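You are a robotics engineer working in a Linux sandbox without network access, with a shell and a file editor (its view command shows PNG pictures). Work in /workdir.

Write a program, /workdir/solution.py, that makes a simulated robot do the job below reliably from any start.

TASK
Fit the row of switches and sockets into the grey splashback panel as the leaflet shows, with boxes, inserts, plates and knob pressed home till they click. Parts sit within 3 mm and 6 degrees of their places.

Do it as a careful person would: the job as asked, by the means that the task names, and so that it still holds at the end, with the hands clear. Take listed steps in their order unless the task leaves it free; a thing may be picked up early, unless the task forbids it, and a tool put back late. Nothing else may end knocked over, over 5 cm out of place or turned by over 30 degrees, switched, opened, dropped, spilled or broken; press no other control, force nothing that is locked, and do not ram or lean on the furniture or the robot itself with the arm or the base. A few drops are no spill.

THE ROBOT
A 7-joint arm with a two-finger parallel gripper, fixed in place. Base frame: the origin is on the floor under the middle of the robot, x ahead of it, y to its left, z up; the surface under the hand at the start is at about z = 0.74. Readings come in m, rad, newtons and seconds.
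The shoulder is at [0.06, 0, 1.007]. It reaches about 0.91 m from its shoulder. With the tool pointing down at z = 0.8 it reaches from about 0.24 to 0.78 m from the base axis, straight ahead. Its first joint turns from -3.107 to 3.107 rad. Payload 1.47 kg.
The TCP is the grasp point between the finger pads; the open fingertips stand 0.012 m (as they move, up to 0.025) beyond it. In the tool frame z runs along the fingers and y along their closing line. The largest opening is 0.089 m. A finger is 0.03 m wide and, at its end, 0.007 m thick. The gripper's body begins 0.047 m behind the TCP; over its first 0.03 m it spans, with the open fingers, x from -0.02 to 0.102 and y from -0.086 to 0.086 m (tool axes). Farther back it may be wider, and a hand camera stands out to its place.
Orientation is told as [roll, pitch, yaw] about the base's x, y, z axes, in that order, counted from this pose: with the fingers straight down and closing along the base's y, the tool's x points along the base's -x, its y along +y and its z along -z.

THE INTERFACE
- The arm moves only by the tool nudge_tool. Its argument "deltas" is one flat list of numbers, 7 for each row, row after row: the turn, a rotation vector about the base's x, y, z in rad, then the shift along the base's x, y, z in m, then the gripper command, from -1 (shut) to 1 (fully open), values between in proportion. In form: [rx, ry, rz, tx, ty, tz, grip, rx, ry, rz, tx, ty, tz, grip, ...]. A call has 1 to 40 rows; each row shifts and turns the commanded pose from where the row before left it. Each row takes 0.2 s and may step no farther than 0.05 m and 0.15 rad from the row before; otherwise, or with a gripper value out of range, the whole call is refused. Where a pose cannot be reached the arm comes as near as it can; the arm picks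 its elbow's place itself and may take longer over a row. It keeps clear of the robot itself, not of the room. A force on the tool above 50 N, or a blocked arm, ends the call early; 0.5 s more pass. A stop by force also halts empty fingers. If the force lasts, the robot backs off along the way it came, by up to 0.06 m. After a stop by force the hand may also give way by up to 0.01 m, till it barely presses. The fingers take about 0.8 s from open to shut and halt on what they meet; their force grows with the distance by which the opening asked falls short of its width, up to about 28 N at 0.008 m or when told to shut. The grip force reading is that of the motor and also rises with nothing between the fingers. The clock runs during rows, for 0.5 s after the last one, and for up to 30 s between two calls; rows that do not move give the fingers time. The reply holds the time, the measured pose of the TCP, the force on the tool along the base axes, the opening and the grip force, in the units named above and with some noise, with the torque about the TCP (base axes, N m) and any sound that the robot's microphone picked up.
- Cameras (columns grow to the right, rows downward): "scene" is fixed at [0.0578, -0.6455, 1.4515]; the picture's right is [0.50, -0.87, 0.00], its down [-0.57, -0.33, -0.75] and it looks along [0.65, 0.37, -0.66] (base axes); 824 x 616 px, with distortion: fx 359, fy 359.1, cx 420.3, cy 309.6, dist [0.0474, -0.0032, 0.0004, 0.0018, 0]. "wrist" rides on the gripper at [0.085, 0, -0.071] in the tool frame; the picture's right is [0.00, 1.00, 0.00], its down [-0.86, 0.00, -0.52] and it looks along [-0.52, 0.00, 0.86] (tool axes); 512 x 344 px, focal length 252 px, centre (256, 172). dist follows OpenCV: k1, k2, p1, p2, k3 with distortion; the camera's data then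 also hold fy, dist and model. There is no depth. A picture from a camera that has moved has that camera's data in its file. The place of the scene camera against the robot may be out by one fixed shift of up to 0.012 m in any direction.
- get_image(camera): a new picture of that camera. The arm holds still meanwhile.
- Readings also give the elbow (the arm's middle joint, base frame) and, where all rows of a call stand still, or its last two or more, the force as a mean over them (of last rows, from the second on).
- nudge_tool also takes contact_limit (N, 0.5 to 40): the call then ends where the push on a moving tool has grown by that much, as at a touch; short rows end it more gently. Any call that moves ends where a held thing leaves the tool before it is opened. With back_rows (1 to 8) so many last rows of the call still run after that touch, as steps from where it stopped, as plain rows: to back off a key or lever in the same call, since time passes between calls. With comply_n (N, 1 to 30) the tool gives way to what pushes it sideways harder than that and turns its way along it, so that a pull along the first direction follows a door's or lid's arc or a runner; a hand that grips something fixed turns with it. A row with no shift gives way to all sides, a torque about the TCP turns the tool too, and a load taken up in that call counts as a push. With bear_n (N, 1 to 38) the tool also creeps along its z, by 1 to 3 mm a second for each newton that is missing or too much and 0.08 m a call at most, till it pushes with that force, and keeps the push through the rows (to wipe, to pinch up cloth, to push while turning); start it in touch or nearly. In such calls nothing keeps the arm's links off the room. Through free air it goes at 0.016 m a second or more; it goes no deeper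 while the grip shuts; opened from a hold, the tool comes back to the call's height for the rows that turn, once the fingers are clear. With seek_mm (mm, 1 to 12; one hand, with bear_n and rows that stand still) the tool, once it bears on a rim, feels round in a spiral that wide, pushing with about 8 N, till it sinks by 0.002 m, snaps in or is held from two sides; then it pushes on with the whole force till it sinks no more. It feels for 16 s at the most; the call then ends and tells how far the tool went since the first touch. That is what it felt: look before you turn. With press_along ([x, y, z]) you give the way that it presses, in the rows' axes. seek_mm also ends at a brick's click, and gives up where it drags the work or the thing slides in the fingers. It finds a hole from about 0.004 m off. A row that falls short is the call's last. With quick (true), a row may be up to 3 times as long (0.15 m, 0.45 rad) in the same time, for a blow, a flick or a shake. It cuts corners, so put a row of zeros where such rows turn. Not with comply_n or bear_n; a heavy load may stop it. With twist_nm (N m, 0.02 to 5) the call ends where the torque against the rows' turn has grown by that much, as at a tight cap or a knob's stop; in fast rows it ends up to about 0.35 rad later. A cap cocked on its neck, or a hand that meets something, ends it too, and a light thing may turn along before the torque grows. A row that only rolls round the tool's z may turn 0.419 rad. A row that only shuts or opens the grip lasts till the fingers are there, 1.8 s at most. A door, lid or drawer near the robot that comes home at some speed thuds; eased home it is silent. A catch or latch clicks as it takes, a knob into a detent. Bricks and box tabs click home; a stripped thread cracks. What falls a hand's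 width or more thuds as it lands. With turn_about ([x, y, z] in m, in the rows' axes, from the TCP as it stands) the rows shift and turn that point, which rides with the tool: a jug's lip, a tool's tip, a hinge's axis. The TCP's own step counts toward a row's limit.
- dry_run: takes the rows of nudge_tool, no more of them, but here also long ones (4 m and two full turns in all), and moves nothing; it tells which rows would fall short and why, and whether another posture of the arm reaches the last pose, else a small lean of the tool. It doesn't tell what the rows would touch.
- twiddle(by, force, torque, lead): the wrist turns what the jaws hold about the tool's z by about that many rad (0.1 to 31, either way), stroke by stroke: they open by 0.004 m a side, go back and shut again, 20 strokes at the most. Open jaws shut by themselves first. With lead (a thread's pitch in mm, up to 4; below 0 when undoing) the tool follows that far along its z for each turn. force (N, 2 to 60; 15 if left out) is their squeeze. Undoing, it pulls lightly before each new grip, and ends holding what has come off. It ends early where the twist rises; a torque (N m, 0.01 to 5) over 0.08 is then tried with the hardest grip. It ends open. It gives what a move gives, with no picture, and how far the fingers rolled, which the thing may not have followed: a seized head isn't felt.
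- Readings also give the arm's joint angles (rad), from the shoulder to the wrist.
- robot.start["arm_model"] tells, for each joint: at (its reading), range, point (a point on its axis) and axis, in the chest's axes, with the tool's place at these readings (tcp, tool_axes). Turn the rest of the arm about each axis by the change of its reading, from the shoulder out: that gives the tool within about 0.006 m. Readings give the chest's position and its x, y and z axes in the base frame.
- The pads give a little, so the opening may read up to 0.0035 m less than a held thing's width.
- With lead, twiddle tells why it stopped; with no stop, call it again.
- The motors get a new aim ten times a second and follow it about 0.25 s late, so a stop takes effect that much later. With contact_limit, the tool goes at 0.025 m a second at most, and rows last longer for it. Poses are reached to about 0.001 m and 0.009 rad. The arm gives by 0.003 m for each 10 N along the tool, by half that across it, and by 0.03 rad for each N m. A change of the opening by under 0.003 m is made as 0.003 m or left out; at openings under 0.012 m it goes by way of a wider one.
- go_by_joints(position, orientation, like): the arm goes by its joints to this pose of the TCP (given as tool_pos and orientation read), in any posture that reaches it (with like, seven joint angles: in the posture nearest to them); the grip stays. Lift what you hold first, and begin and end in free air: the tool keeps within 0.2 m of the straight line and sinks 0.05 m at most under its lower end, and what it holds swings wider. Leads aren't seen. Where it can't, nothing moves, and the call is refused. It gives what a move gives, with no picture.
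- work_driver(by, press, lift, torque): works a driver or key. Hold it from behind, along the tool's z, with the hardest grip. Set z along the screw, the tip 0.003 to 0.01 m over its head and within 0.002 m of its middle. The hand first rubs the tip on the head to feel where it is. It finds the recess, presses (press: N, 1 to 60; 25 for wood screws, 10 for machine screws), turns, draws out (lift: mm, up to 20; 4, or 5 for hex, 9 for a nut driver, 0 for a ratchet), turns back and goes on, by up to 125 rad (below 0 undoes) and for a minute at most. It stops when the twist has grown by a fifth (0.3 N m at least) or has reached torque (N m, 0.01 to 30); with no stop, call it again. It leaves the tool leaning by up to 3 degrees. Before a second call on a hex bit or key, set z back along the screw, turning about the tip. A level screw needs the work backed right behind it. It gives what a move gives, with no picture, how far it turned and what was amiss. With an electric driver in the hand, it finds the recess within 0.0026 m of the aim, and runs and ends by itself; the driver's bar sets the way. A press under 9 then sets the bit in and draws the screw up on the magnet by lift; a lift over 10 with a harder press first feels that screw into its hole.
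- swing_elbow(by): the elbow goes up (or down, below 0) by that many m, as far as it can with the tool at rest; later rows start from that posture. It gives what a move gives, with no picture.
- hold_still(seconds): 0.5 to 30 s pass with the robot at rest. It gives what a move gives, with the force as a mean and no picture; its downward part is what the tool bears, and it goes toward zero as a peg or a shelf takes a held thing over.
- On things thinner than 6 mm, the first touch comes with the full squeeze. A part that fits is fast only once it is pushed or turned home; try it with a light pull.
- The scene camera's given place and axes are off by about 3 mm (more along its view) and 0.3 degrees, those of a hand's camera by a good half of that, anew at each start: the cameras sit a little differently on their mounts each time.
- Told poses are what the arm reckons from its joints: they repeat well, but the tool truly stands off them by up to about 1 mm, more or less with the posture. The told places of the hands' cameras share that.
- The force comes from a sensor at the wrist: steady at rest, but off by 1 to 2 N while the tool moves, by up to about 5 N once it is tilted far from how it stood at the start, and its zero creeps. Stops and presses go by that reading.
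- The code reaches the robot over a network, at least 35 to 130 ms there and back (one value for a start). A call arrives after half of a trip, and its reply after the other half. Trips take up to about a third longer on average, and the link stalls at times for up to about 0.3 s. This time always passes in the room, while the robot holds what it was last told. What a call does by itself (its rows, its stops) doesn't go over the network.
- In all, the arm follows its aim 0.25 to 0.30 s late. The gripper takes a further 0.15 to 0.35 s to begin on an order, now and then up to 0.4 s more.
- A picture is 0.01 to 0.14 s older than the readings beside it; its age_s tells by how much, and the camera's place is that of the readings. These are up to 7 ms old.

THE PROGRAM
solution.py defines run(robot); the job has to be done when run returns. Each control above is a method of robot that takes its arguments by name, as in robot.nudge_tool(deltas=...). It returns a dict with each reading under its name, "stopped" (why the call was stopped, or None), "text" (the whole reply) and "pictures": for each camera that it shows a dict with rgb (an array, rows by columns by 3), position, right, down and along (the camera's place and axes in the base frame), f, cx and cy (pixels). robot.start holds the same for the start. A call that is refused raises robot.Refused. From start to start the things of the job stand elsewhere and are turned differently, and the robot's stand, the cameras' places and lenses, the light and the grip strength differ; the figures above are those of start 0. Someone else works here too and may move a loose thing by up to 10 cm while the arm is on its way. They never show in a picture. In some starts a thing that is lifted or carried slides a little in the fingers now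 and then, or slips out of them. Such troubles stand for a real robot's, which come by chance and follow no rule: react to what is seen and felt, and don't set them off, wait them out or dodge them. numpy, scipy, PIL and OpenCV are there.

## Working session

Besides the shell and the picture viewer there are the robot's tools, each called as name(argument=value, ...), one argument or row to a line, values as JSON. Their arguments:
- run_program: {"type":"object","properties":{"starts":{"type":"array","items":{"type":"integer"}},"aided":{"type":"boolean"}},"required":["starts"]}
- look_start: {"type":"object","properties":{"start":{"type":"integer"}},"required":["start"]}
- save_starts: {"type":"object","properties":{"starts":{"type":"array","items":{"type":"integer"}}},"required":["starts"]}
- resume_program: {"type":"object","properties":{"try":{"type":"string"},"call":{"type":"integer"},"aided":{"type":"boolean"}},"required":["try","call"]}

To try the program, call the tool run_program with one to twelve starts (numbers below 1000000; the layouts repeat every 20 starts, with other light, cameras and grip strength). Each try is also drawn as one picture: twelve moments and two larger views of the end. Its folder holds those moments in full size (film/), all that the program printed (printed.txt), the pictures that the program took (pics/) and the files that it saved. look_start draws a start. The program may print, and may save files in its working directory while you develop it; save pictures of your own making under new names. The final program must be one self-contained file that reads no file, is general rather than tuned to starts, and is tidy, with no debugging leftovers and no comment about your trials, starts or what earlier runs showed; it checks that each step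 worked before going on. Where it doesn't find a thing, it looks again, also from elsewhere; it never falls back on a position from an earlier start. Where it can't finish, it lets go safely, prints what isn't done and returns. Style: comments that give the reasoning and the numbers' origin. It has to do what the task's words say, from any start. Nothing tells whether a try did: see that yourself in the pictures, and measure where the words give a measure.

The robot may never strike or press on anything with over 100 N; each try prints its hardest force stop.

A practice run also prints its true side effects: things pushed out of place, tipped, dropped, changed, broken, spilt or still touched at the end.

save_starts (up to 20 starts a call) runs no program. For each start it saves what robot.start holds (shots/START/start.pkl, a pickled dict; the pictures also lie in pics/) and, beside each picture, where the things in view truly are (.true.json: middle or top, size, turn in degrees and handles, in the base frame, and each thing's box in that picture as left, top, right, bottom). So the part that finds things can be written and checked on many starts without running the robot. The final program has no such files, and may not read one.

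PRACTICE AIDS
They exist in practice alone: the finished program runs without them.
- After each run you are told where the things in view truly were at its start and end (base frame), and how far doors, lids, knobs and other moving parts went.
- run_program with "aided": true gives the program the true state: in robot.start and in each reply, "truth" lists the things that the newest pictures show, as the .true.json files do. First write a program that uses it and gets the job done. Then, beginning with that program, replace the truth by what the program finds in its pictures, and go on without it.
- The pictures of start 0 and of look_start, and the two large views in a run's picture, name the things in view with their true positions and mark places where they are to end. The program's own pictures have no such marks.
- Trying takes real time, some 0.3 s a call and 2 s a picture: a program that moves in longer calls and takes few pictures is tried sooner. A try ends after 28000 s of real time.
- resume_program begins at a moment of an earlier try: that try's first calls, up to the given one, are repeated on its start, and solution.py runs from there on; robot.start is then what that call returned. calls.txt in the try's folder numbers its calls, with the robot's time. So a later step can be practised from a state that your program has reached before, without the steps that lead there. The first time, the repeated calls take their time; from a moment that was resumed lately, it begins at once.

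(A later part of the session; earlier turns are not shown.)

View /workdir/tmp/m0.png

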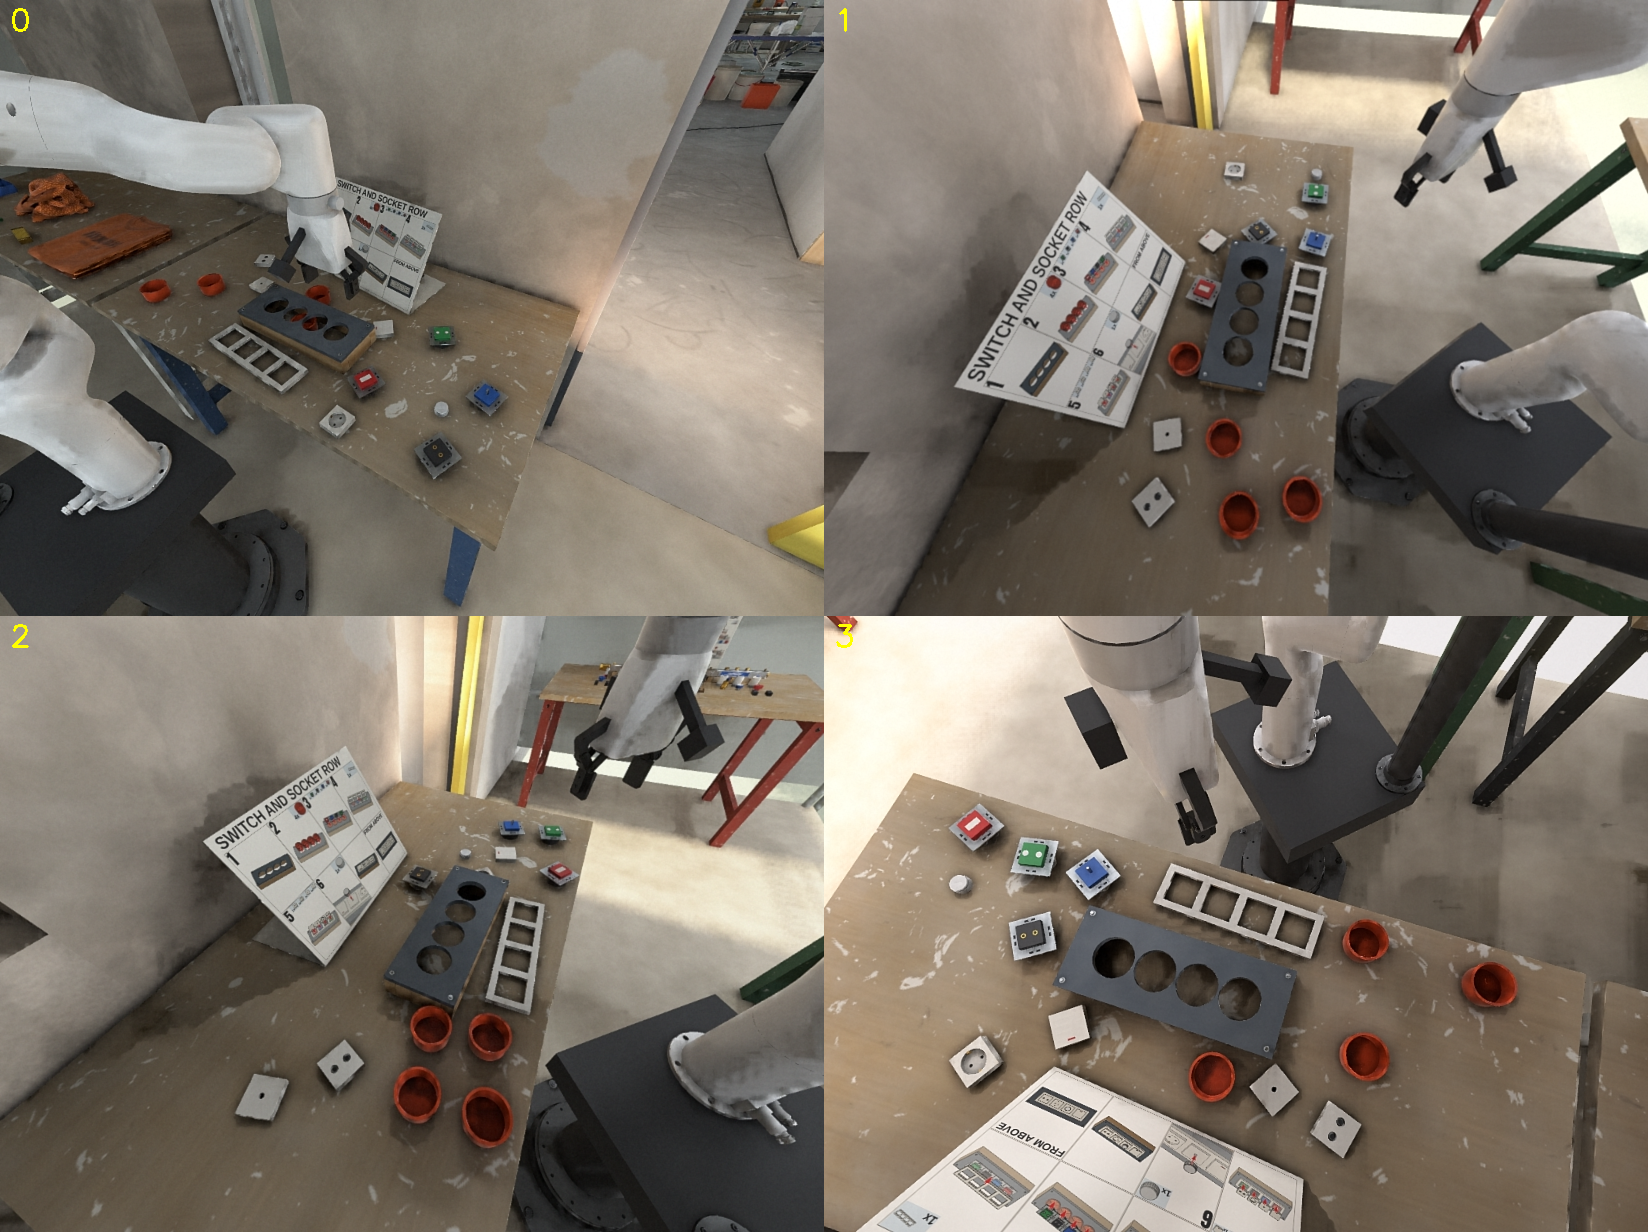

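View /workdir/tmp/m1.png

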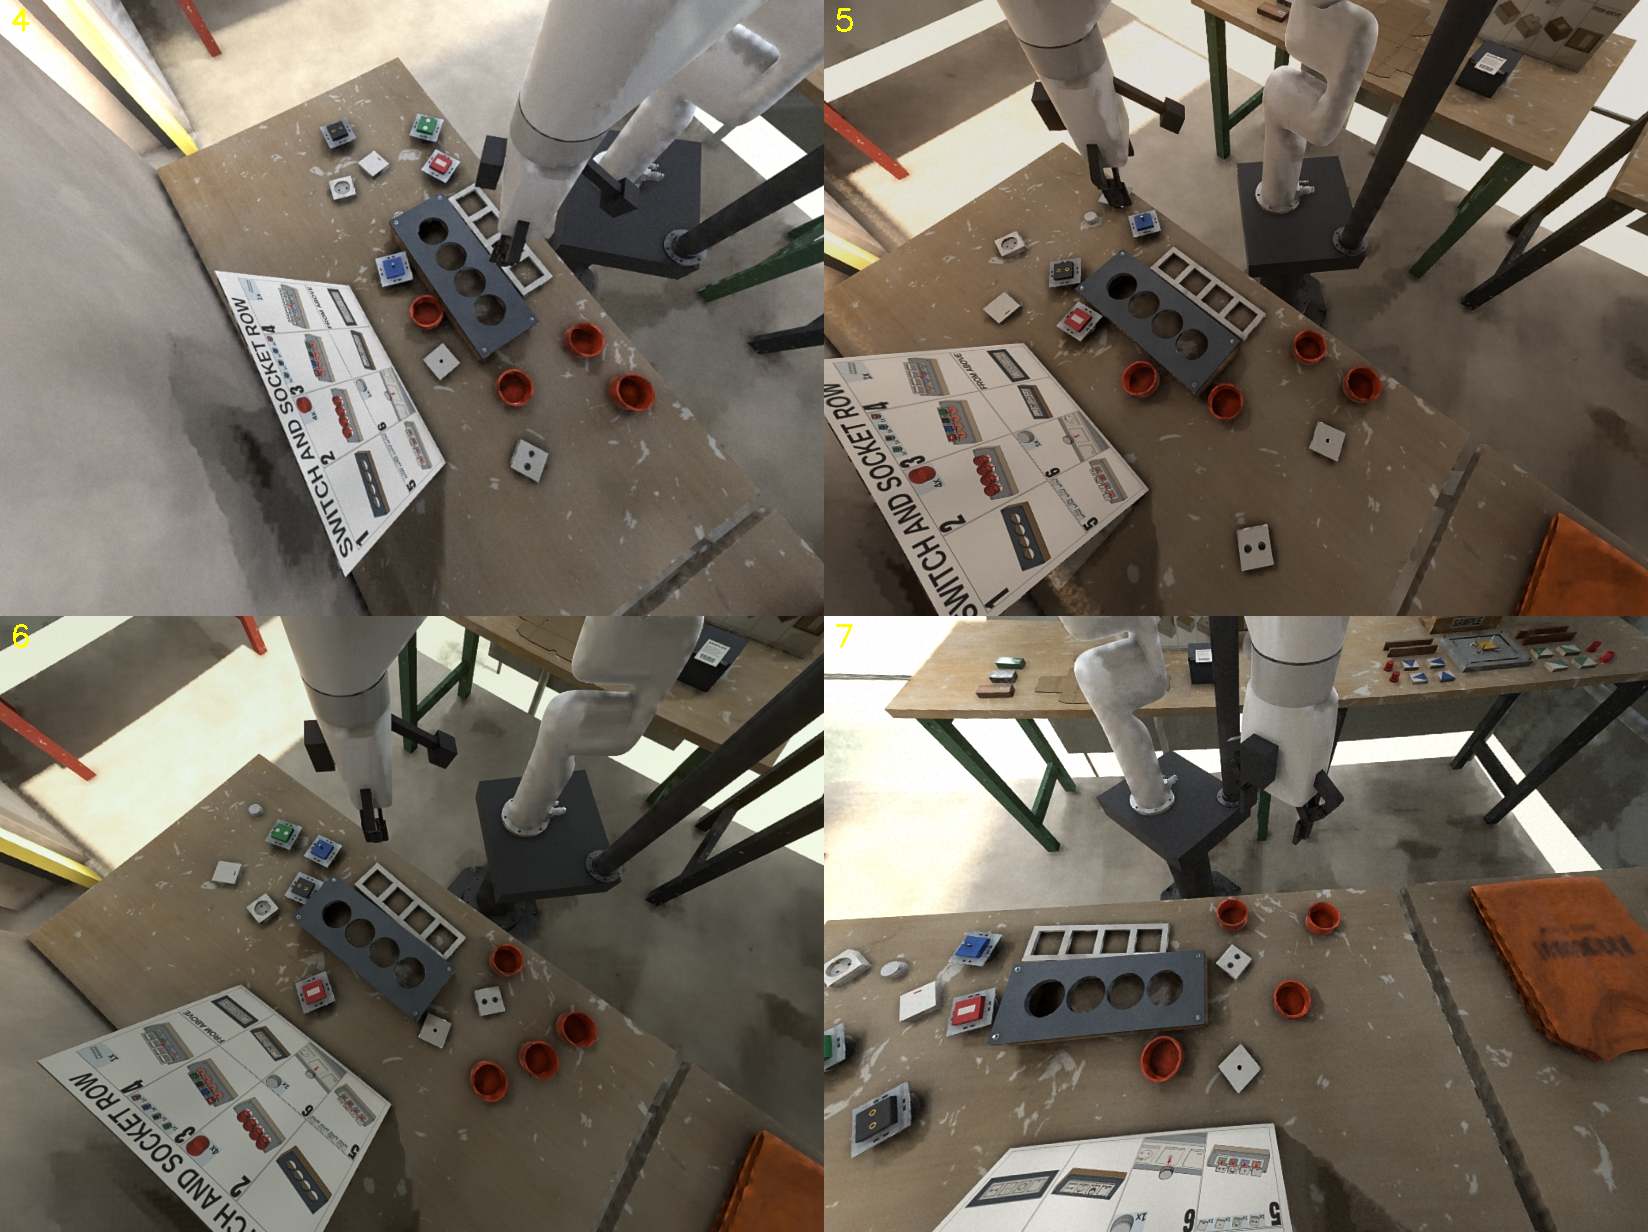

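View /workdir/tmp/m2.png

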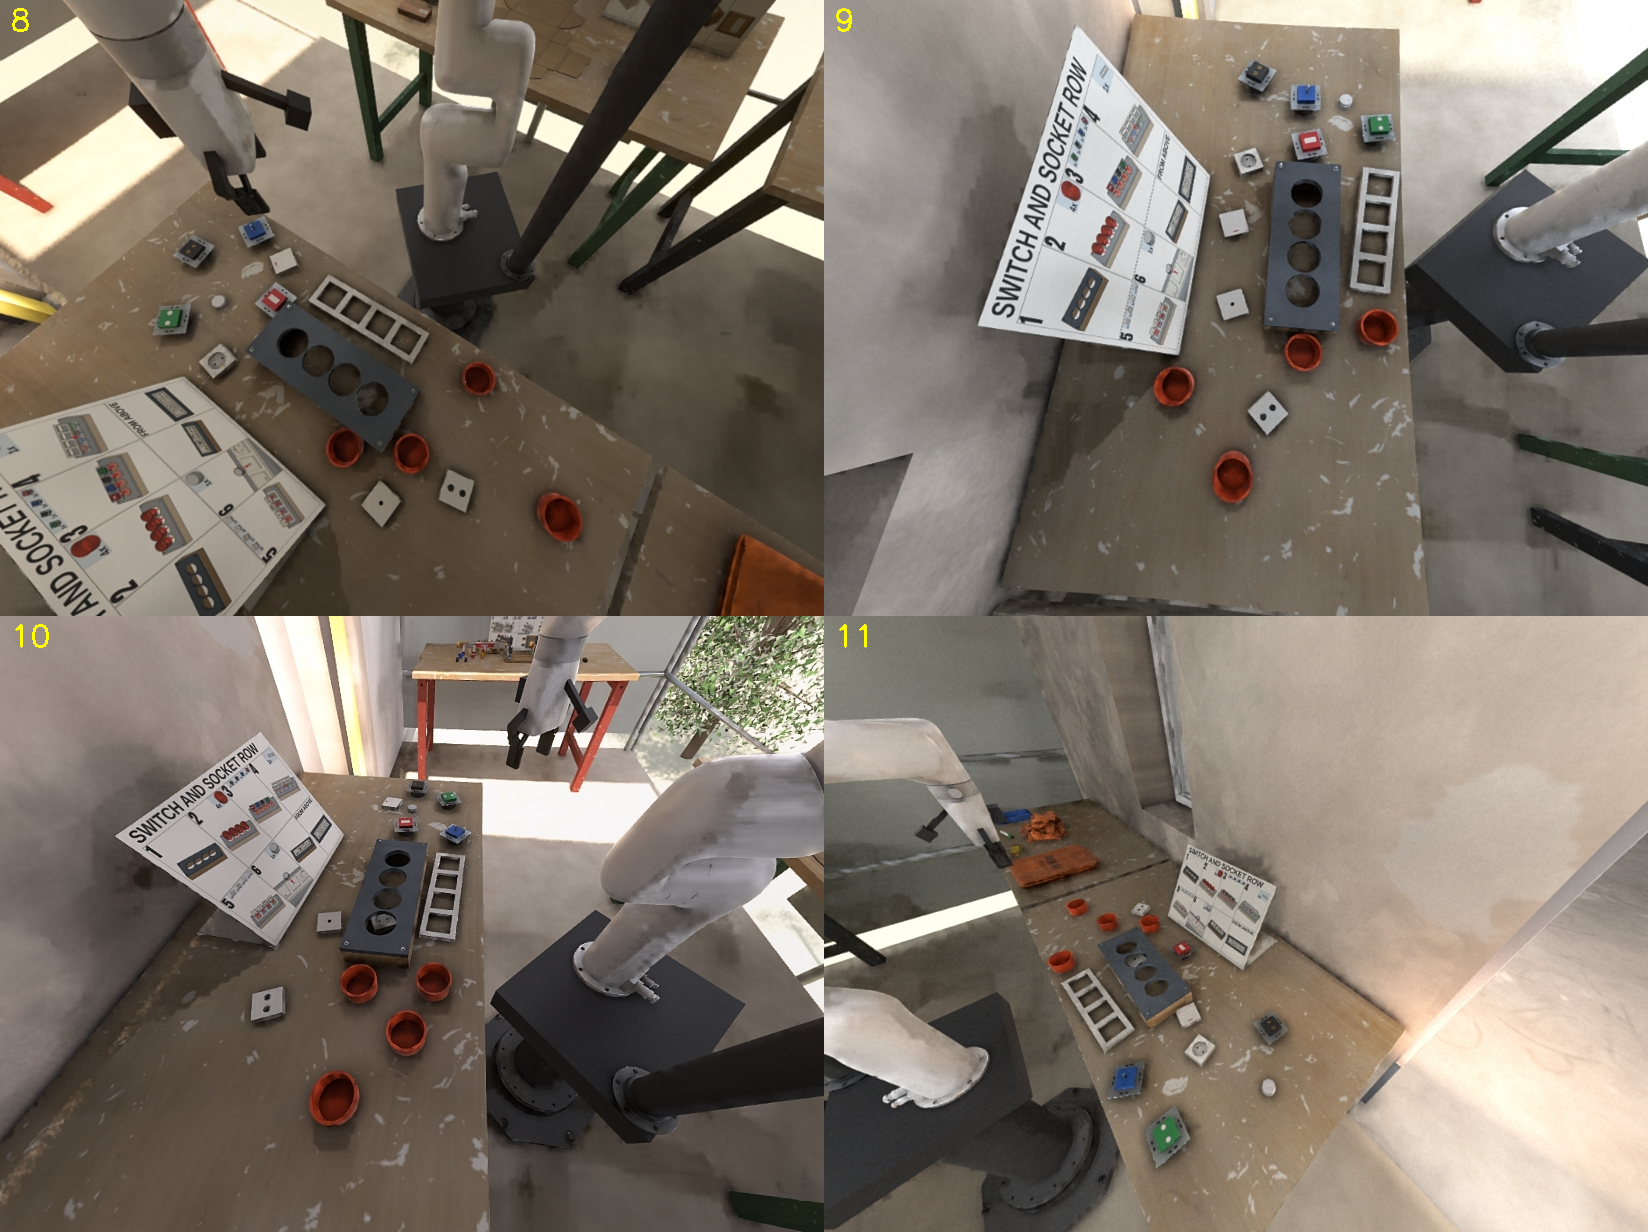

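View /workdir/tmp/m3.png

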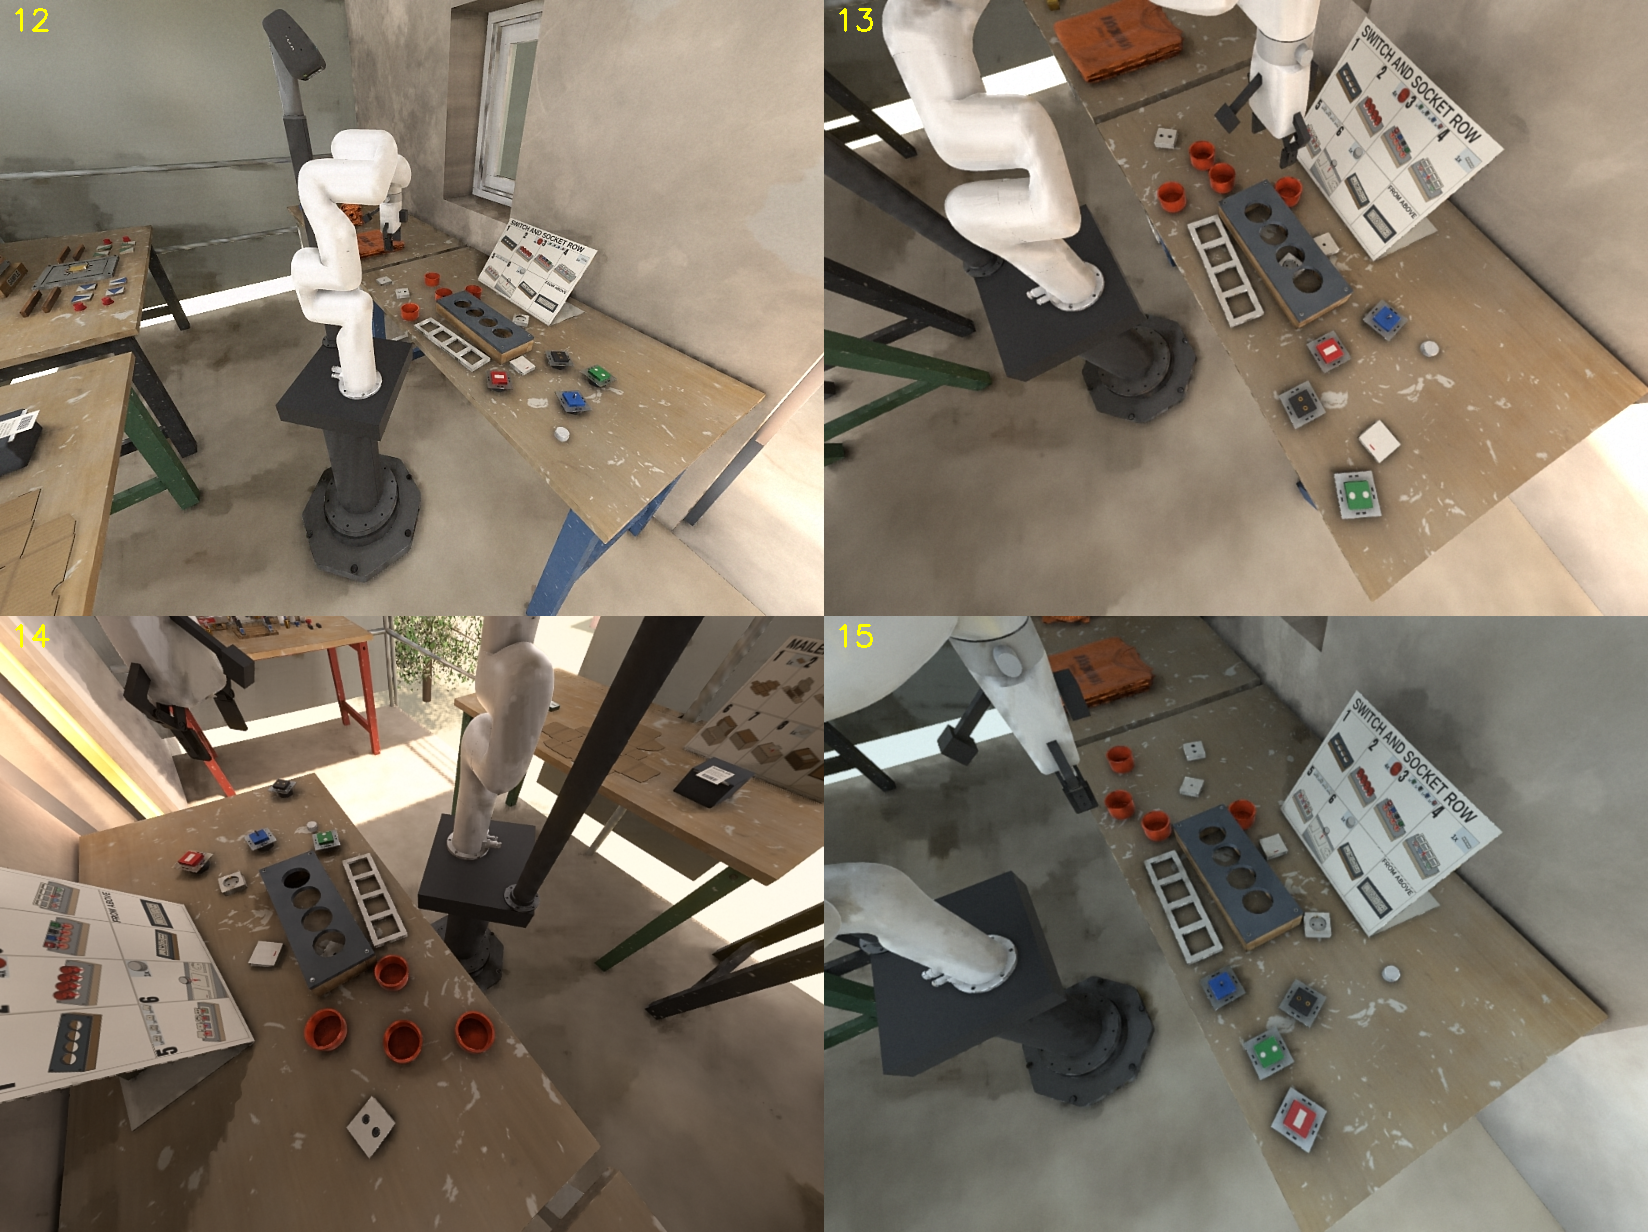

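View /workdir/tmp/m4.png

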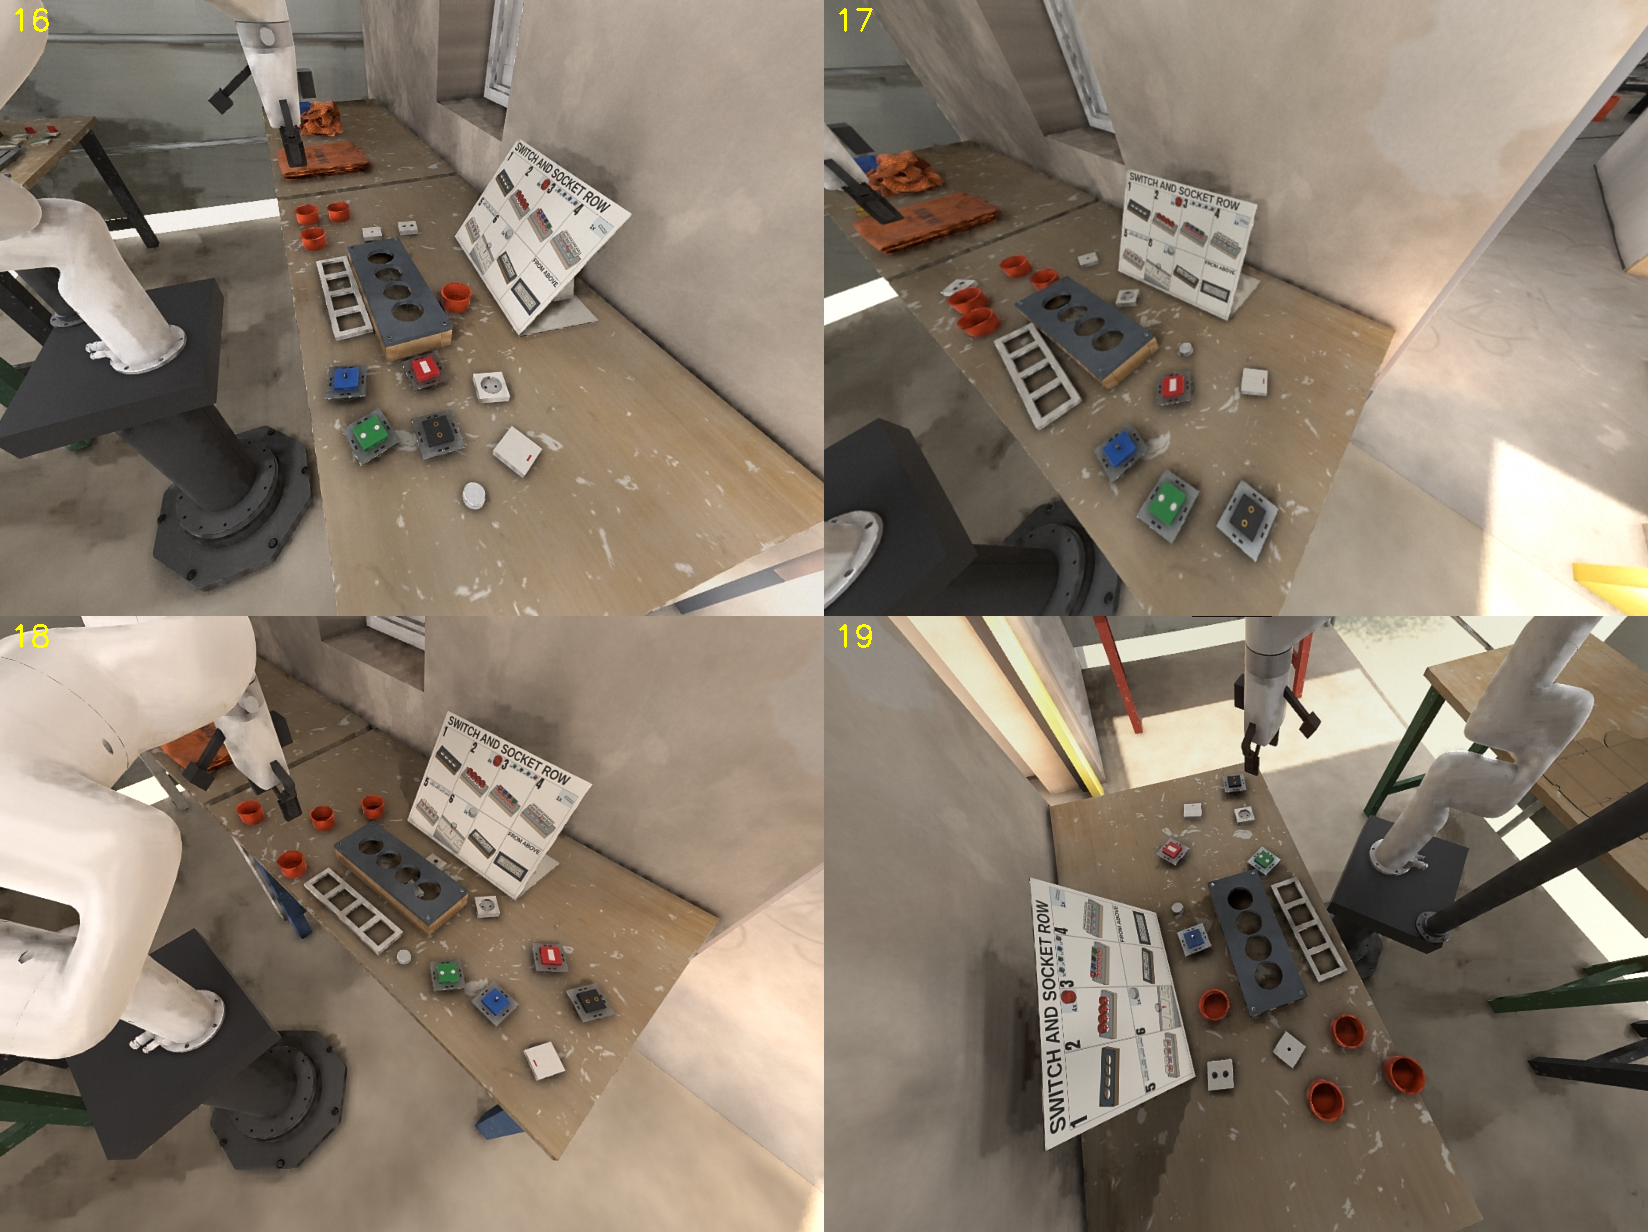

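```bash
cd /workdir; cat > tmp/truth.py <<'E'
import json,numpy as np
def load(s):
    T=[]
    for c in ('scene','wrist'):
        for t in json.load(open(f'/workdir/shots/{s}/pics/000_{c}.true.json'))['things']:
            if not any(u['name']==t['name'] and np.allclose(u['centre'],t['centre']) for u in T): T.append(t)
    return T
E
python3 -c "
import sys; sys.path.insert(0,'tmp')
from truth import *
for s in range(20):
    T=load(s)
    f=[t for t in T if t['name']=='cover frame'][0]
    print(s,len(T),'frame',f['centre'],f['yaw'])
    print('   ',' '.join(f\"{t['name'].replace('flush ','').replace(' insert','I').replace(' plate','P').replace(' ','')[:12]}({t['centre'][0]:.2f},{t['centre'][1]:.2f},r{np.hypot(t['centre'][0]-.06,t['centre'][1]):.2f}{'' if t['tilt']==0 else ' TILT'}{'' if abs(t['foot_top_z'][0]-.74)<.002 else ' z%.3f'%t['foot_top_z'][0]})\" for t in T[1:]))
"
```

```text
0 14 frame [0.384, 0.033, 0.746] -95.0
    box(0.52,-0.01,r0.46) box(0.52,0.38,r0.59) box(0.64,0.04,r0.58) box(0.41,0.49,r0.61) redlightswit(0.45,-0.27,r0.47) bluedimmerI(0.55,-0.54,r0.72) blacksocketI(0.37,-0.50,r0.59) greenaerialI(0.67,-0.36,r0.71) rockerP(0.63,-0.20,r0.60) dimmerP(0.60,0.26,r0.60) socketP(0.34,-0.27,r0.39) aerialP(0.70,0.35,r0.73) dimmerknob(0.48,-0.46,r0.62)
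1 14 frame [0.412, 0.21, 0.746] -49.0
    box(0.47,0.49,r0.64) box(0.12,0.45,r0.45) box(0.29,0.51,r0.56) box(0.17,0.56,r0.57) redlightswit(0.59,0.37,r0.65) bluedimmerI(0.55,0.05,r0.49) blacksocketI(0.66,0.16,r0.62) greenaerialI(0.68,-0.06,r0.63) rockerP(0.72,0.27,r0.71) dimmerP(0.36,0.60,r0.67) socketP(0.90,0.07,r0.84) aerialP(0.27,0.68,r0.71) dimmerknob(0.75,-0.12,r0.70)
2 14 frame [0.377, 0.16, 0.746] -39.0
    box(0.22,0.32,r0.35) box(0.12,0.38,r0.38) box(0.26,0.41,r0.45) box(0.18,0.46,r0.47) redlightswit(0.54,-0.05,r0.48) bluedimmerI(0.77,-0.04,r0.71) blacksocketI(0.65,0.29,r0.66) greenaerialI(0.70,-0.14,r0.66) rockerP(0.68,0.02,r0.62) dimmerP(0.26,0.68,r0.71) socketP(0.61,0.13,r0.56) aerialP(0.26,0.56,r0.60) dimmerknob(0.72,0.13,r0.67)
3 14 frame [0.306, 0.281, 0.746] -47.0
    box(0.14,0.43,r0.44) box(0.00,0.58,r0.59) box(0.47,0.51,r0.65) box(0.24,0.59,r0.62) redlightswit(0.66,-0.07,r0.61) bluedimmerI(0.51,0.11,r0.46) blacksocketI(0.64,0.17,r0.60) greenaerialI(0.59,0.03,r0.53) rockerP(0.64,0.34,r0.67) dimmerP(0.39,0.57,r0.66) socketP(0.79,0.32,r0.79) aerialP(0.33,0.66,r0.71) dimmerknob(0.73,0.01,r0.67)
4 15 frame [0.309, 0.232, 0.746] -44.0
    box(0.43,0.45,r0.58) box(0.01,0.52,r0.52) box(0.23,0.57,r0.59) box(0.10,0.44,r0.44) redlightswit(0.48,0.08,r0.43) bluedimmerI(0.52,0.37,r0.59) blacksocketI(0.75,0.04,r0.69) greenaerialI(0.54,-0.02,r0.48) rockerP(0.64,0.10,r0.59) dimmerP(0.38,0.55,r0.63) socketP(0.70,0.19,r0.67) aerialP(0.18,0.69,r0.70) dimmerknob(0.55,0.23,r0.54) leaflet(0.55,0.64,r0.81)
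5 14 frame [0.272, 0.281, 0.746] -45.0
    box(0.06,0.45,r0.45) box(-0.04,0.54,r0.55) box(0.42,0.48,r0.60) box(0.24,0.55,r0.58) redlightswit(0.55,0.34,r0.60) bluedimmerI(0.42,0.08,r0.37) blacksocketI(0.60,0.21,r0.58) greenaerialI(0.50,-0.02,r0.44) rockerP(0.73,0.28,r0.73) dimmerP(0.05,0.64,r0.64) socketP(0.75,0.11,r0.70) aerialP(0.21,0.79,r0.80) dimmerknob(0.56,0.04,r0.50)
6 14 frame [0.399, 0.234, 0.746] -49.0
    box(0.19,0.38,r0.41) box(0.08,0.54,r0.54) box(0.17,0.59,r0.60) box(0.28,0.62,r0.66) redlightswit(0.62,0.41,r0.69) bluedimmerI(0.60,0.06,r0.54) blacksocketI(0.65,0.16,r0.61) greenaerialI(0.70,-0.00,r0.64) rockerP(0.84,0.08,r0.78) dimmerP(0.37,0.52,r0.60) socketP(0.75,0.19,r0.71) aerialP(0.24,0.47,r0.50) dimmerknob(0.78,-0.10,r0.72)
7 14 frame [0.437, 0.261, 0.746] -48.0
    box(0.20,0.44,r0.46) box(0.27,0.66,r0.69) box(0.50,0.54,r0.70) box(0.08,0.60,r0.60) redlightswit(0.67,0.21,r0.64) bluedimmerI(0.60,0.10,r0.55) blacksocketI(0.82,0.27,r0.81) greenaerialI(0.86,0.09,r0.80) rockerP(0.73,0.11,r0.67) dimmerP(0.42,0.66,r0.75) socketP(0.79,-0.07,r0.73) aerialP(0.28,0.52,r0.56) dimmerknob(0.73,0.01,r0.67)
8 14 frame [0.293, 0.235, 0.746] -43.0
    box(0.08,0.43,r0.43) box(-0.00,0.70,r0.70) box(0.25,0.54,r0.57) box(0.38,0.51,r0.60) redlightswit(0.50,0.16,r0.47) bluedimmerI(0.54,-0.05,r0.48) blacksocketI(0.69,-0.02,r0.63) greenaerialI(0.73,0.16,r0.69) rockerP(0.48,0.04,r0.42) dimmerP(0.32,0.62,r0.67) socketP(0.64,0.27,r0.64) aerialP(0.17,0.63,r0.64) dimmerknob(0.64,0.12,r0.59)
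9 14 frame [0.277, 0.226, 0.746] -50.0
    box(0.12,0.39,r0.40) box(0.18,0.54,r0.55) box(0.29,0.77,r0.80) box(0.10,0.78,r0.78) redlightswit(0.52,0.20,r0.51) bluedimmerI(0.62,0.12,r0.58) blacksocketI(0.75,0.17,r0.71) greenaerialI(0.45,0.06,r0.39) rockerP(0.49,0.46,r0.63) dimmerP(0.35,0.58,r0.65) socketP(0.59,0.33,r0.62) aerialP(0.14,0.66,r0.67) dimmerknob(0.56,0.04,r0.50)
10 14 frame [0.431, 0.12, 0.746] -48.0
    box(0.34,0.43,r0.51) box(0.20,0.41,r0.43) box(0.25,0.31,r0.36) box(0.19,0.55,r0.57) redlightswit(0.71,0.04,r0.65) bluedimmerI(0.58,-0.05,r0.52) blacksocketI(0.86,-0.13,r0.81) greenaerialI(0.74,-0.16,r0.70) rockerP(0.86,-0.01,r0.80) dimmerP(0.52,0.40,r0.61) socketP(0.45,0.29,r0.49) aerialP(0.41,0.58,r0.68) dimmerknob(0.79,-0.05,r0.73)
11 14 frame [0.365, -0.028, 0.746] -86.0
    box(0.34,0.20,r0.34) box(0.53,0.30,r0.55) box(0.64,0.19,r0.61) box(0.47,0.47,r0.62) redlightswit(0.66,-0.02,r0.60) bluedimmerI(0.35,-0.29,r0.41) blacksocketI(0.70,-0.42,r0.76) greenaerialI(0.37,-0.44,r0.54) rockerP(0.55,-0.24,r0.54) dimmerP(0.52,0.06,r0.47) socketP(0.52,-0.34,r0.57) aerialP(0.66,0.31,r0.68) dimmerknob(0.59,-0.52,r0.74)
12 14 frame [0.285, 0.247, 0.746] -38.0
    box(0.11,0.38,r0.38) box(0.22,0.53,r0.55) box(0.33,0.58,r0.64) box(0.14,0.66,r0.66) redlightswit(0.46,0.09,r0.40) bluedimmerI(0.65,0.05,r0.59) blacksocketI(0.63,0.22,r0.61) greenaerialI(0.73,0.17,r0.70) rockerP(0.53,0.18,r0.50) dimmerP(-0.07,0.61,r0.63) socketP(0.52,0.44,r0.64) aerialP(0.04,0.53,r0.53) dimmerknob(0.61,-0.05,r0.56)
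13 15 frame [0.383, -0.13, 0.746] -97.0
    box(0.63,-0.03,r0.57) box(0.36,0.11,r0.32) box(0.51,0.10,r0.46) box(0.50,0.20,r0.48) redlightswit(0.47,-0.43,r0.60) bluedimmerI(0.62,-0.43,r0.71) blacksocketI(0.36,-0.49,r0.58) greenaerialI(0.36,-0.67,r0.73) rockerP(0.46,-0.62,r0.74) dimmerP(0.63,-0.20,r0.60) socketP(0.52,-0.21,r0.51) aerialP(0.44,0.32,r0.50) dimmerknob(0.67,-0.53,r0.81) leaflet(0.81,-0.09,r0.76)
14 15 frame [0.277, 0.251, 0.746] -54.0
    box(0.25,0.59,r0.62) box(-0.02,0.53,r0.54) box(0.16,0.45,r0.46) box(0.11,0.57,r0.58) redlightswit(0.77,0.26,r0.76) bluedimmerI(0.65,0.14,r0.60) blacksocketI(0.71,-0.11,r0.66) greenaerialI(0.46,0.10,r0.42) rockerP(0.45,0.46,r0.61) dimmerP(0.30,0.43,r0.50) socketP(0.64,0.30,r0.65) aerialP(0.13,0.70,r0.71) dimmerknob(0.54,0.03,r0.48) leaflet(0.61,0.58,r0.80)
15 14 frame [0.477, -0.07, 0.746] -94.0
    box(0.52,0.16,r0.49) box(0.47,0.27,r0.49) box(0.73,0.09,r0.67) box(0.53,0.43,r0.64) redlightswit(0.47,-0.56,r0.70) bluedimmerI(0.46,-0.30,r0.50) blacksocketI(0.59,-0.41,r0.66) greenaerialI(0.48,-0.45,r0.61) rockerP(0.75,-0.04,r0.69) dimmerP(0.66,0.25,r0.65) socketP(0.72,-0.27,r0.71) aerialP(0.73,0.38,r0.77) dimmerknob(0.79,-0.44,r0.85)
16 14 frame [0.454, 0.041, 0.746] -90.0
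    box(0.42,0.29,r0.47) box(0.43,0.44,r0.58) box(0.70,-0.09,r0.65) box(0.52,0.43,r0.63) redlightswit(0.56,-0.26,r0.56) bluedimmerI(0.41,-0.23,r0.42) blacksocketI(0.53,-0.39,r0.61) greenaerialI(0.43,-0.35,r0.51) rockerP(0.64,-0.45,r0.73) dimmerP(0.59,0.29,r0.61) socketP(0.66,-0.33,r0.69) aerialP(0.70,0.28,r0.70) dimmerknob(0.55,-0.48,r0.69)
17 14 frame [0.385, 0.08, 0.746] -99.0
    box(0.38,0.31,r0.44) box(0.39,0.42,r0.54) box(0.55,0.34,r0.60) box(0.54,0.48,r0.68) redlightswit(0.53,-0.22,r0.52) bluedimmerI(0.39,-0.23,r0.41) blacksocketI(0.45,-0.47,r0.61) greenaerialI(0.39,-0.36,r0.49) rockerP(0.65,-0.35,r0.68) dimmerP(0.69,0.36,r0.73) socketP(0.65,0.10,r0.60) aerialP(0.40,0.52,r0.62) dimmerknob(0.62,-0.16,r0.58)
18 14 frame [0.468, -0.005, 0.746] 91.0
    box(0.61,0.31,r0.63) box(0.47,0.48,r0.63) box(0.75,0.24,r0.73) box(0.44,0.21,r0.44) redlightswit(0.69,-0.44,r0.77) bluedimmerI(0.52,-0.42,r0.62) blacksocketI(0.66,-0.55,r0.82) greenaerialI(0.50,-0.31,r0.53) rockerP(0.51,-0.56,r0.71) dimmerP(0.61,-0.07,r0.55) socketP(0.71,-0.24,r0.70) aerialP(0.72,-0.05,r0.66) dimmerknob(0.47,-0.20,r0.45)
19 14 frame [0.2, 0.319, 0.746] -42.0
    box(0.02,0.53,r0.53) box(-0.11,0.55,r0.58) box(0.32,0.61,r0.67) box(0.02,0.67,r0.67) redlightswit(0.64,0.28,r0.65) bluedimmerI(0.45,0.49,r0.63) blacksocketI(0.60,-0.04,r0.54) greenaerialI(0.39,0.19,r0.38) rockerP(0.68,0.12,r0.63) dimmerP(0.12,0.62,r0.62) socketP(0.52,0.06,r0.46) aerialP(0.24,0.73,r0.76) dimmerknob(0.54,0.43,r0.64)
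```

```bash
cd /workdir; cat > tmp/lib0.py <<'E'
import numpy as np, cv2, pickle, time
from scipy.spatial.transform import Rotation as Rot
R0=np.diag([-1.,1.,-1.])
def rpy2R(o): return Rot.from_euler('xyz',o).as_matrix()@R0
def R2rpy(R): return Rot.from_matrix(R@R0).as_euler('xyz')
def Rz(a): return Rot.from_euler('z',a).as_matrix()
def toolR(yaw,pitch=0.): return Rz(yaw)@Rot.from_euler('y',pitch).as_matrix()@R0
CAMP=np.array([0.085,0,-0.071]); CAMA=np.array([-0.5176,0,0.8556])
class Arm:
    def __init__(s,robot):
        s.r=robot; s.last=robot.start; s.grip=1.0; s.n=0
    @property
    def p(s): return np.array(s.last['tool_pos'])
    @property
    def R(s): return rpy2R(s.last['orientation'])
    def rows(s,p,R,step=0.045,astep=0.14):
        dp=np.array(p)-s.p; dr=Rot.from_matrix(R@s.R.T).as_rotvec()
        n=max(1,int(np.ceil(max(np.linalg.norm(dp)/step,np.linalg.norm(dr)/astep))))
        return [list(dr/n)+list(dp/n)+[s.grip] for _ in range(n)]
    def send(s,rows,**k):
        for i in range(0,len(rows),40):
            s.last=s.r.nudge_tool(deltas=[float(x) for r in rows[i:i+40] for x in r],**k)
            if s.last['stopped']: print('STOP',s.last['stopped']); break
        return s.last
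    def go(s,p,R=None,step=0.045,**k):
        R=s.R if R is None else R
        s.send(s.rows(p,R,step),**k)
        print('go',np.round(p,4),'->',s.last['tool_pos'],s.last['orientation'],s.last['contact_force'],'t',s.last['t'])
        return s.last
    def look(s,target,yaw,pitch,dist,tag=''):
        R=toolR(yaw,pitch)
        p=np.array(target)-R@CAMA*dist-R@CAMP
        s.go(p,R)
        return s.snap(tag)
    def snap(s,tag='',cam='wrist'):
        r=s.r.get_image(camera=cam)
        s.n+=1
        pickle.dump(r,open(f'snap_{s.n:03d}_{tag}.pkl','wb'))
        return r
E
cat tmp/lib0.py > solution.py; cat >> solution.py <<'E'
def run(robot):
    a=Arm(robot)
    T=robot.start['truth']; print(T)
    fr=[t for t in T if t['name']=='cover frame'][0] if isinstance(T,list) else None
    yaw=np.radians(41); u=np.array([np.cos(yaw),np.sin(yaw),0]); v=np.array([-u[1],u[0],0])
    c=np.array([0.412,0.21,0.79])+0.125*u
    r=a.go([0.42,0.1,1.05],toolR(yaw))
    print(r['text']); print(r.keys(), r['pictures'].keys())
    r=a.look(c,yaw,0.544,0.3,'panel'); print(r['text']); print(r.keys())
    a.look(c+0.07*v,yaw,0.544,0.2,'panel')
    a.look(c,yaw,0.0,0.25,'panel')
    a.look(c+0.27*u+[0,0,0.1],yaw,-0.2,0.35,'leaf')
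    a.look(c+0.27*u+[0,0,0.1],yaw,-0.2,0.25,'leaf')
    a.look(c+0.3*u+0.1*v+[0,0,0.17],yaw,-0.2,0.2,'leaf')
    a.look(c+0.3*u-0.1*v+[0,0,0.17],yaw,-0.2,0.2,'leaf')
    a.look(c+0.22*u-0.1*v+[0,0,0.06],yaw,-0.1,0.2,'leaf')
    a.look(c+0.22*u+0.1*v+[0,0,0.06],yaw,-0.1,0.2,'leaf')
E
```

```text
(no output)
```

run_program(
  starts=[1],
  aided=true,
)

```text
start 1: the program ran to its end; ended at 13 s after 19 calls; force stops 0; side effects: none; picture: runs/003_start1/film.png
truly, at the start (base frame, m): cover frame middle [0.412, 0.21, 0.746], turned -49.0 degrees; flush box middle [0.472, 0.493, 0.758], turned 139.0 degrees; flush box middle [0.121, 0.448, 0.758], turned 28.0 degrees; flush box middle [0.286, 0.511, 0.758], turned -76.0 degrees; flush box middle [0.166, 0.556, 0.758], turned 8.0 degrees; red light switch insert middle [0.594, 0.368, 0.758], turned 33.0 degrees; blue dimmer insert middle [0.552, 0.053, 0.766], turned -146.0 degrees; black socket insert middle [0.661, 0.156, 0.758], turned 3.0 degrees; green aerial insert middle [0.683, -0.056, 0.758], turned -44.0 degrees; rocker plate middle [0.719, 0.268, 0.748], turned 106.0 degrees; dimmer plate middle [0.36, 0.602, 0.746], turned -25.0 degrees; socket plate middle [0.901, 0.075, 0.748], turned -131.0 degrees; aerial plate middle [0.273, 0.679, 0.748], turned -81.0 degrees; dimmer knob middle [0.749, -0.119, 0.747], turned 155.0 degrees
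truly, at the end (base frame, m): cover frame middle [0.412, 0.21, 0.746], turned -49.0 degrees; flush box middle [0.472, 0.493, 0.758], turned 139.0 degrees; flush box middle [0.121, 0.448, 0.758], turned 28.0 degrees; flush box middle [0.286, 0.511, 0.758], turned -76.0 degrees; flush box middle [0.166, 0.556, 0.758], turned 8.0 degrees; red light switch insert middle [0.594, 0.368, 0.758], turned 33.0 degrees; blue dimmer insert middle [0.552, 0.053, 0.766], turned -146.0 degrees; black socket insert middle [0.661, 0.156, 0.758], turned 3.0 degrees; green aerial insert middle [0.683, -0.056, 0.758], turned -44.0 degrees; rocker plate middle [0.719, 0.268, 0.748], turned 106.0 degrees; dimmer plate middle [0.36, 0.602, 0.746], turned -25.0 degrees; socket plate middle [0.901, 0.075, 0.748], turned -131.0 degrees; aerial plate middle [0.273, 0.679, 0.748], turned -81.0 degrees; dimmer knob middle [0.749, -0.119, 0.747], turned 155.0 degrees; leaflet middle [0.636, 0.58, 0.873], turned -47.0 degrees
top_z': [0.74, 0.776]}, {'name': 'rocker plate', 'centre': [0.719, 0.268, 0.748], 'size': [0.055, 0.055, 0.016], 'yaw': 106.0, 'tilt': 0, 'foot_top_z': [0.74, 0.755]}, {'name': 'dimmer plate', 'centre': [0.36, 0.602, 0.746], 'size': [0.055, 0.055, 0.012], 'yaw': -25.0, 'tilt': 0, 'foot_top_z': [0.74, 0.752]}, {'name': 'socket plate', 'centre': [0.901, 0.075, 0.748], 'size': [0.055, 0.055, 0.016], 'yaw': -131.0, 'tilt': 0, 'foot_top_z': [0.74, 0.755]}, {'name': 'aerial plate', 'centre': [0.273, 0.679, 0.748], 'size': [0.055, 0.055, 0.016], 'yaw': -81.0, 'tilt': 0, 'foot_top_z': [0.74, 0.755]}, {'name': 'dimmer knob', 'centre': [0.749, -0.119, 0.747], 'size': [0.032, 0.032, 0.015], 'yaw': 155.0, 'tilt': 0, 'foot_top_z': [0.74, 0.755]}]
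go [0.42 0.1  1.05] -> [0.4201, 0.0995, 1.0508] [-0.002, 0.0, 0.714] [0.3, 0.3, 0.1] t 1.8
t: 1.8
tool_pos: [0.4201, 0.0995, 1.0508]
orientation: [-0.002, 0.0, 0.714]
contact_force: [0.3, 0.3, 0.1]
wrist_torque: [-0.04, 0.05, 0.0]
opening: 0.0888
finger_force: 0.1
joint angles: [1.712, -0.894, -0.958, 2.101, -0.695, 1.641, -2.929]
elbow: [0.1319, -0.2009, 1.214]
joints allow a turn about the tool's z of: [6.283, -0.698]
chest position: [-0.0, -0.0001, 1.007]
chest axes: [[1.0, 0.0, 0.0], [0.0, 1.0, 0.0], [0.0, 0.0, 1.0]]
dict_keys(['stopped', 'text', 't', 'tool_pos', 'orientation', 'contact_force', 'wrist_torque', 'opening', 'finger_force', 'joint angles', 'elbow', "joints allow a turn about the tool's z of", 'chest position', 'chest axes', 'truth', 'pictures']) dict_keys([])
go [0.5335 0.3156 0.9853] -> [0.5083, 0.2683, 0.9986] [0.003, 0.426, 0.719] [-0.1, 0.0, 0.1] t 3.8
taken
dict_keys(['stopped', 'text', 'taken', 'truth', 'pictures'])
go [0.4876 0.3684 0.8853] -> [0.5077, 0.2695, 0.9975] [0.003, 0.426, 0.719] [0.2, -0.1, -0.1] t 4.7
go [0.4728 0.2629 0.9329] -> [0.4731, 0.2628, 0.9327] [-0.002, -0.002, 0.714] [0.1, 0.1, 0.2] t 6.3
go [0.6047 0.3775 1.0948] -> [0.5929, 0.3672, 1.0815] [0.005, -0.182, 0.717] [0.0, 0.1, 0.3] t 8.3
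go [0.6558 0.422  1.0212] -> [0.5936, 0.3677, 1.0806] [0.005, -0.183, 0.717] [-0.2, 0.2, -0.1] t 9.3
go [0.6384 0.5393 1.0544] -> [0.595, 0.3679, 1.0797] [0.005, -0.185, 0.712] [-0.2, -0.2, 0.1] t 10.3
go [0.7696 0.3884 1.0544] -> [0.5955, 0.3675, 1.0793] [0.005, -0.187, 0.708] [0.4, 0.0, 0.1] t 11.3
go [0.7165 0.3422 0.9478] -> [0.6015, 0.3658, 1.0747] [0.005, -0.187, 0.708] [0.1, -0.2, 0.2] t 12.3
go [0.5853 0.4932 0.9478] -> [0.6013, 0.3671, 1.0723] [0.007, -0.187, 0.708] [-0.2, 0.1, 0.3] t 13.2
```

```bash
cd /workdir; ls runs/003_start1 runs/003_start1/pics; cat runs/003_start1/calls.txt | head -30; cat > tmp/mont.py <<'E'
import sys,cv2,numpy as np
def mont(files,out,cols=3,scale=1.0,labels=None):
    ims=[cv2.imread(f) if isinstance(f,str) else f for f in files]
    ims=[cv2.resize(i,None,fx=scale,fy=scale,interpolation=cv2.INTER_CUBIC if scale>1 else cv2.INTER_AREA) for i in ims]
    h=max(i.shape[0] for i in ims); w=max(i.shape[1] for i in ims)
    rows=(len(ims)+cols-1)//cols
    M=np.zeros((rows*h,cols*w,3),np.uint8)
    for k,i in enumerate(ims):
        if i.ndim==2: i=cv2.cvtColor(i,cv2.COLOR_GRAY2BGR)
        y,x=k//cols*h,k%cols*w
        M[y:y+i.shape[0],x:x+i.shape[1]]=i
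        l=labels[k] if labels else (files[k].split('/')[-1][:-4] if isinstance(files[k],str) else str(k))
        cv2.putText(M,l,(x+4,y+14),0,0.45,(0,255,255),1)
    cv2.imwrite(out,M)
if __name__=='__main__':
    mont(sys.argv[4:],sys.argv[1],int(sys.argv[2]),float(sys.argv[3]))
E
python3 tmp/mont.py tmp/a.png 2 1.5 $(ls runs/003_start1/pics/*wrist.png | sed -n '2p;4p;5p;9p')
```

```text
runs/003_start1:
calls.txt
film
film.png
pics
printed.txt
snap_001_panel.pkl
snap_002_panel.pkl
snap_003_panel.pkl
snap_004_leaf.pkl
snap_005_leaf.pkl
snap_006_leaf.pkl
snap_007_leaf.pkl
snap_008_leaf.pkl
snap_009_leaf.pkl
solution.py

runs/003_start1/pics:
000_scene.json
000_scene.png
000_wrist.json
000_wrist.png
003_wrist.json
003_wrist.png
005_wrist.json
005_wrist.png
008_wrist.json
008_wrist.png
010_wrist.json
010_wrist.png
012_wrist.json
012_wrist.png
014_wrist.json
014_wrist.png
016_wrist.json
016_wrist.png
019_wrist.json
019_wrist.png
021_wrist.json
021_wrist.png
1 1.8 s nudge_tool
2 3.8 s nudge_tool
3 3.9 s get_image
4 4.7 s nudge_tool
5 4.8 s get_image
6 6.3 s nudge_tool
7 6.4 s get_image
8 8.3 s nudge_tool
9 8.4 s get_image
10 9.3 s nudge_tool
11 9.4 s get_image
12 10.3 s nudge_tool
13 10.4 s get_image
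14 11.3 s nudge_tool
15 11.4 s get_image
16 12.3 s nudge_tool
17 12.4 s get_image
18 13.2 s nudge_tool
19 13.3 s get_image
```

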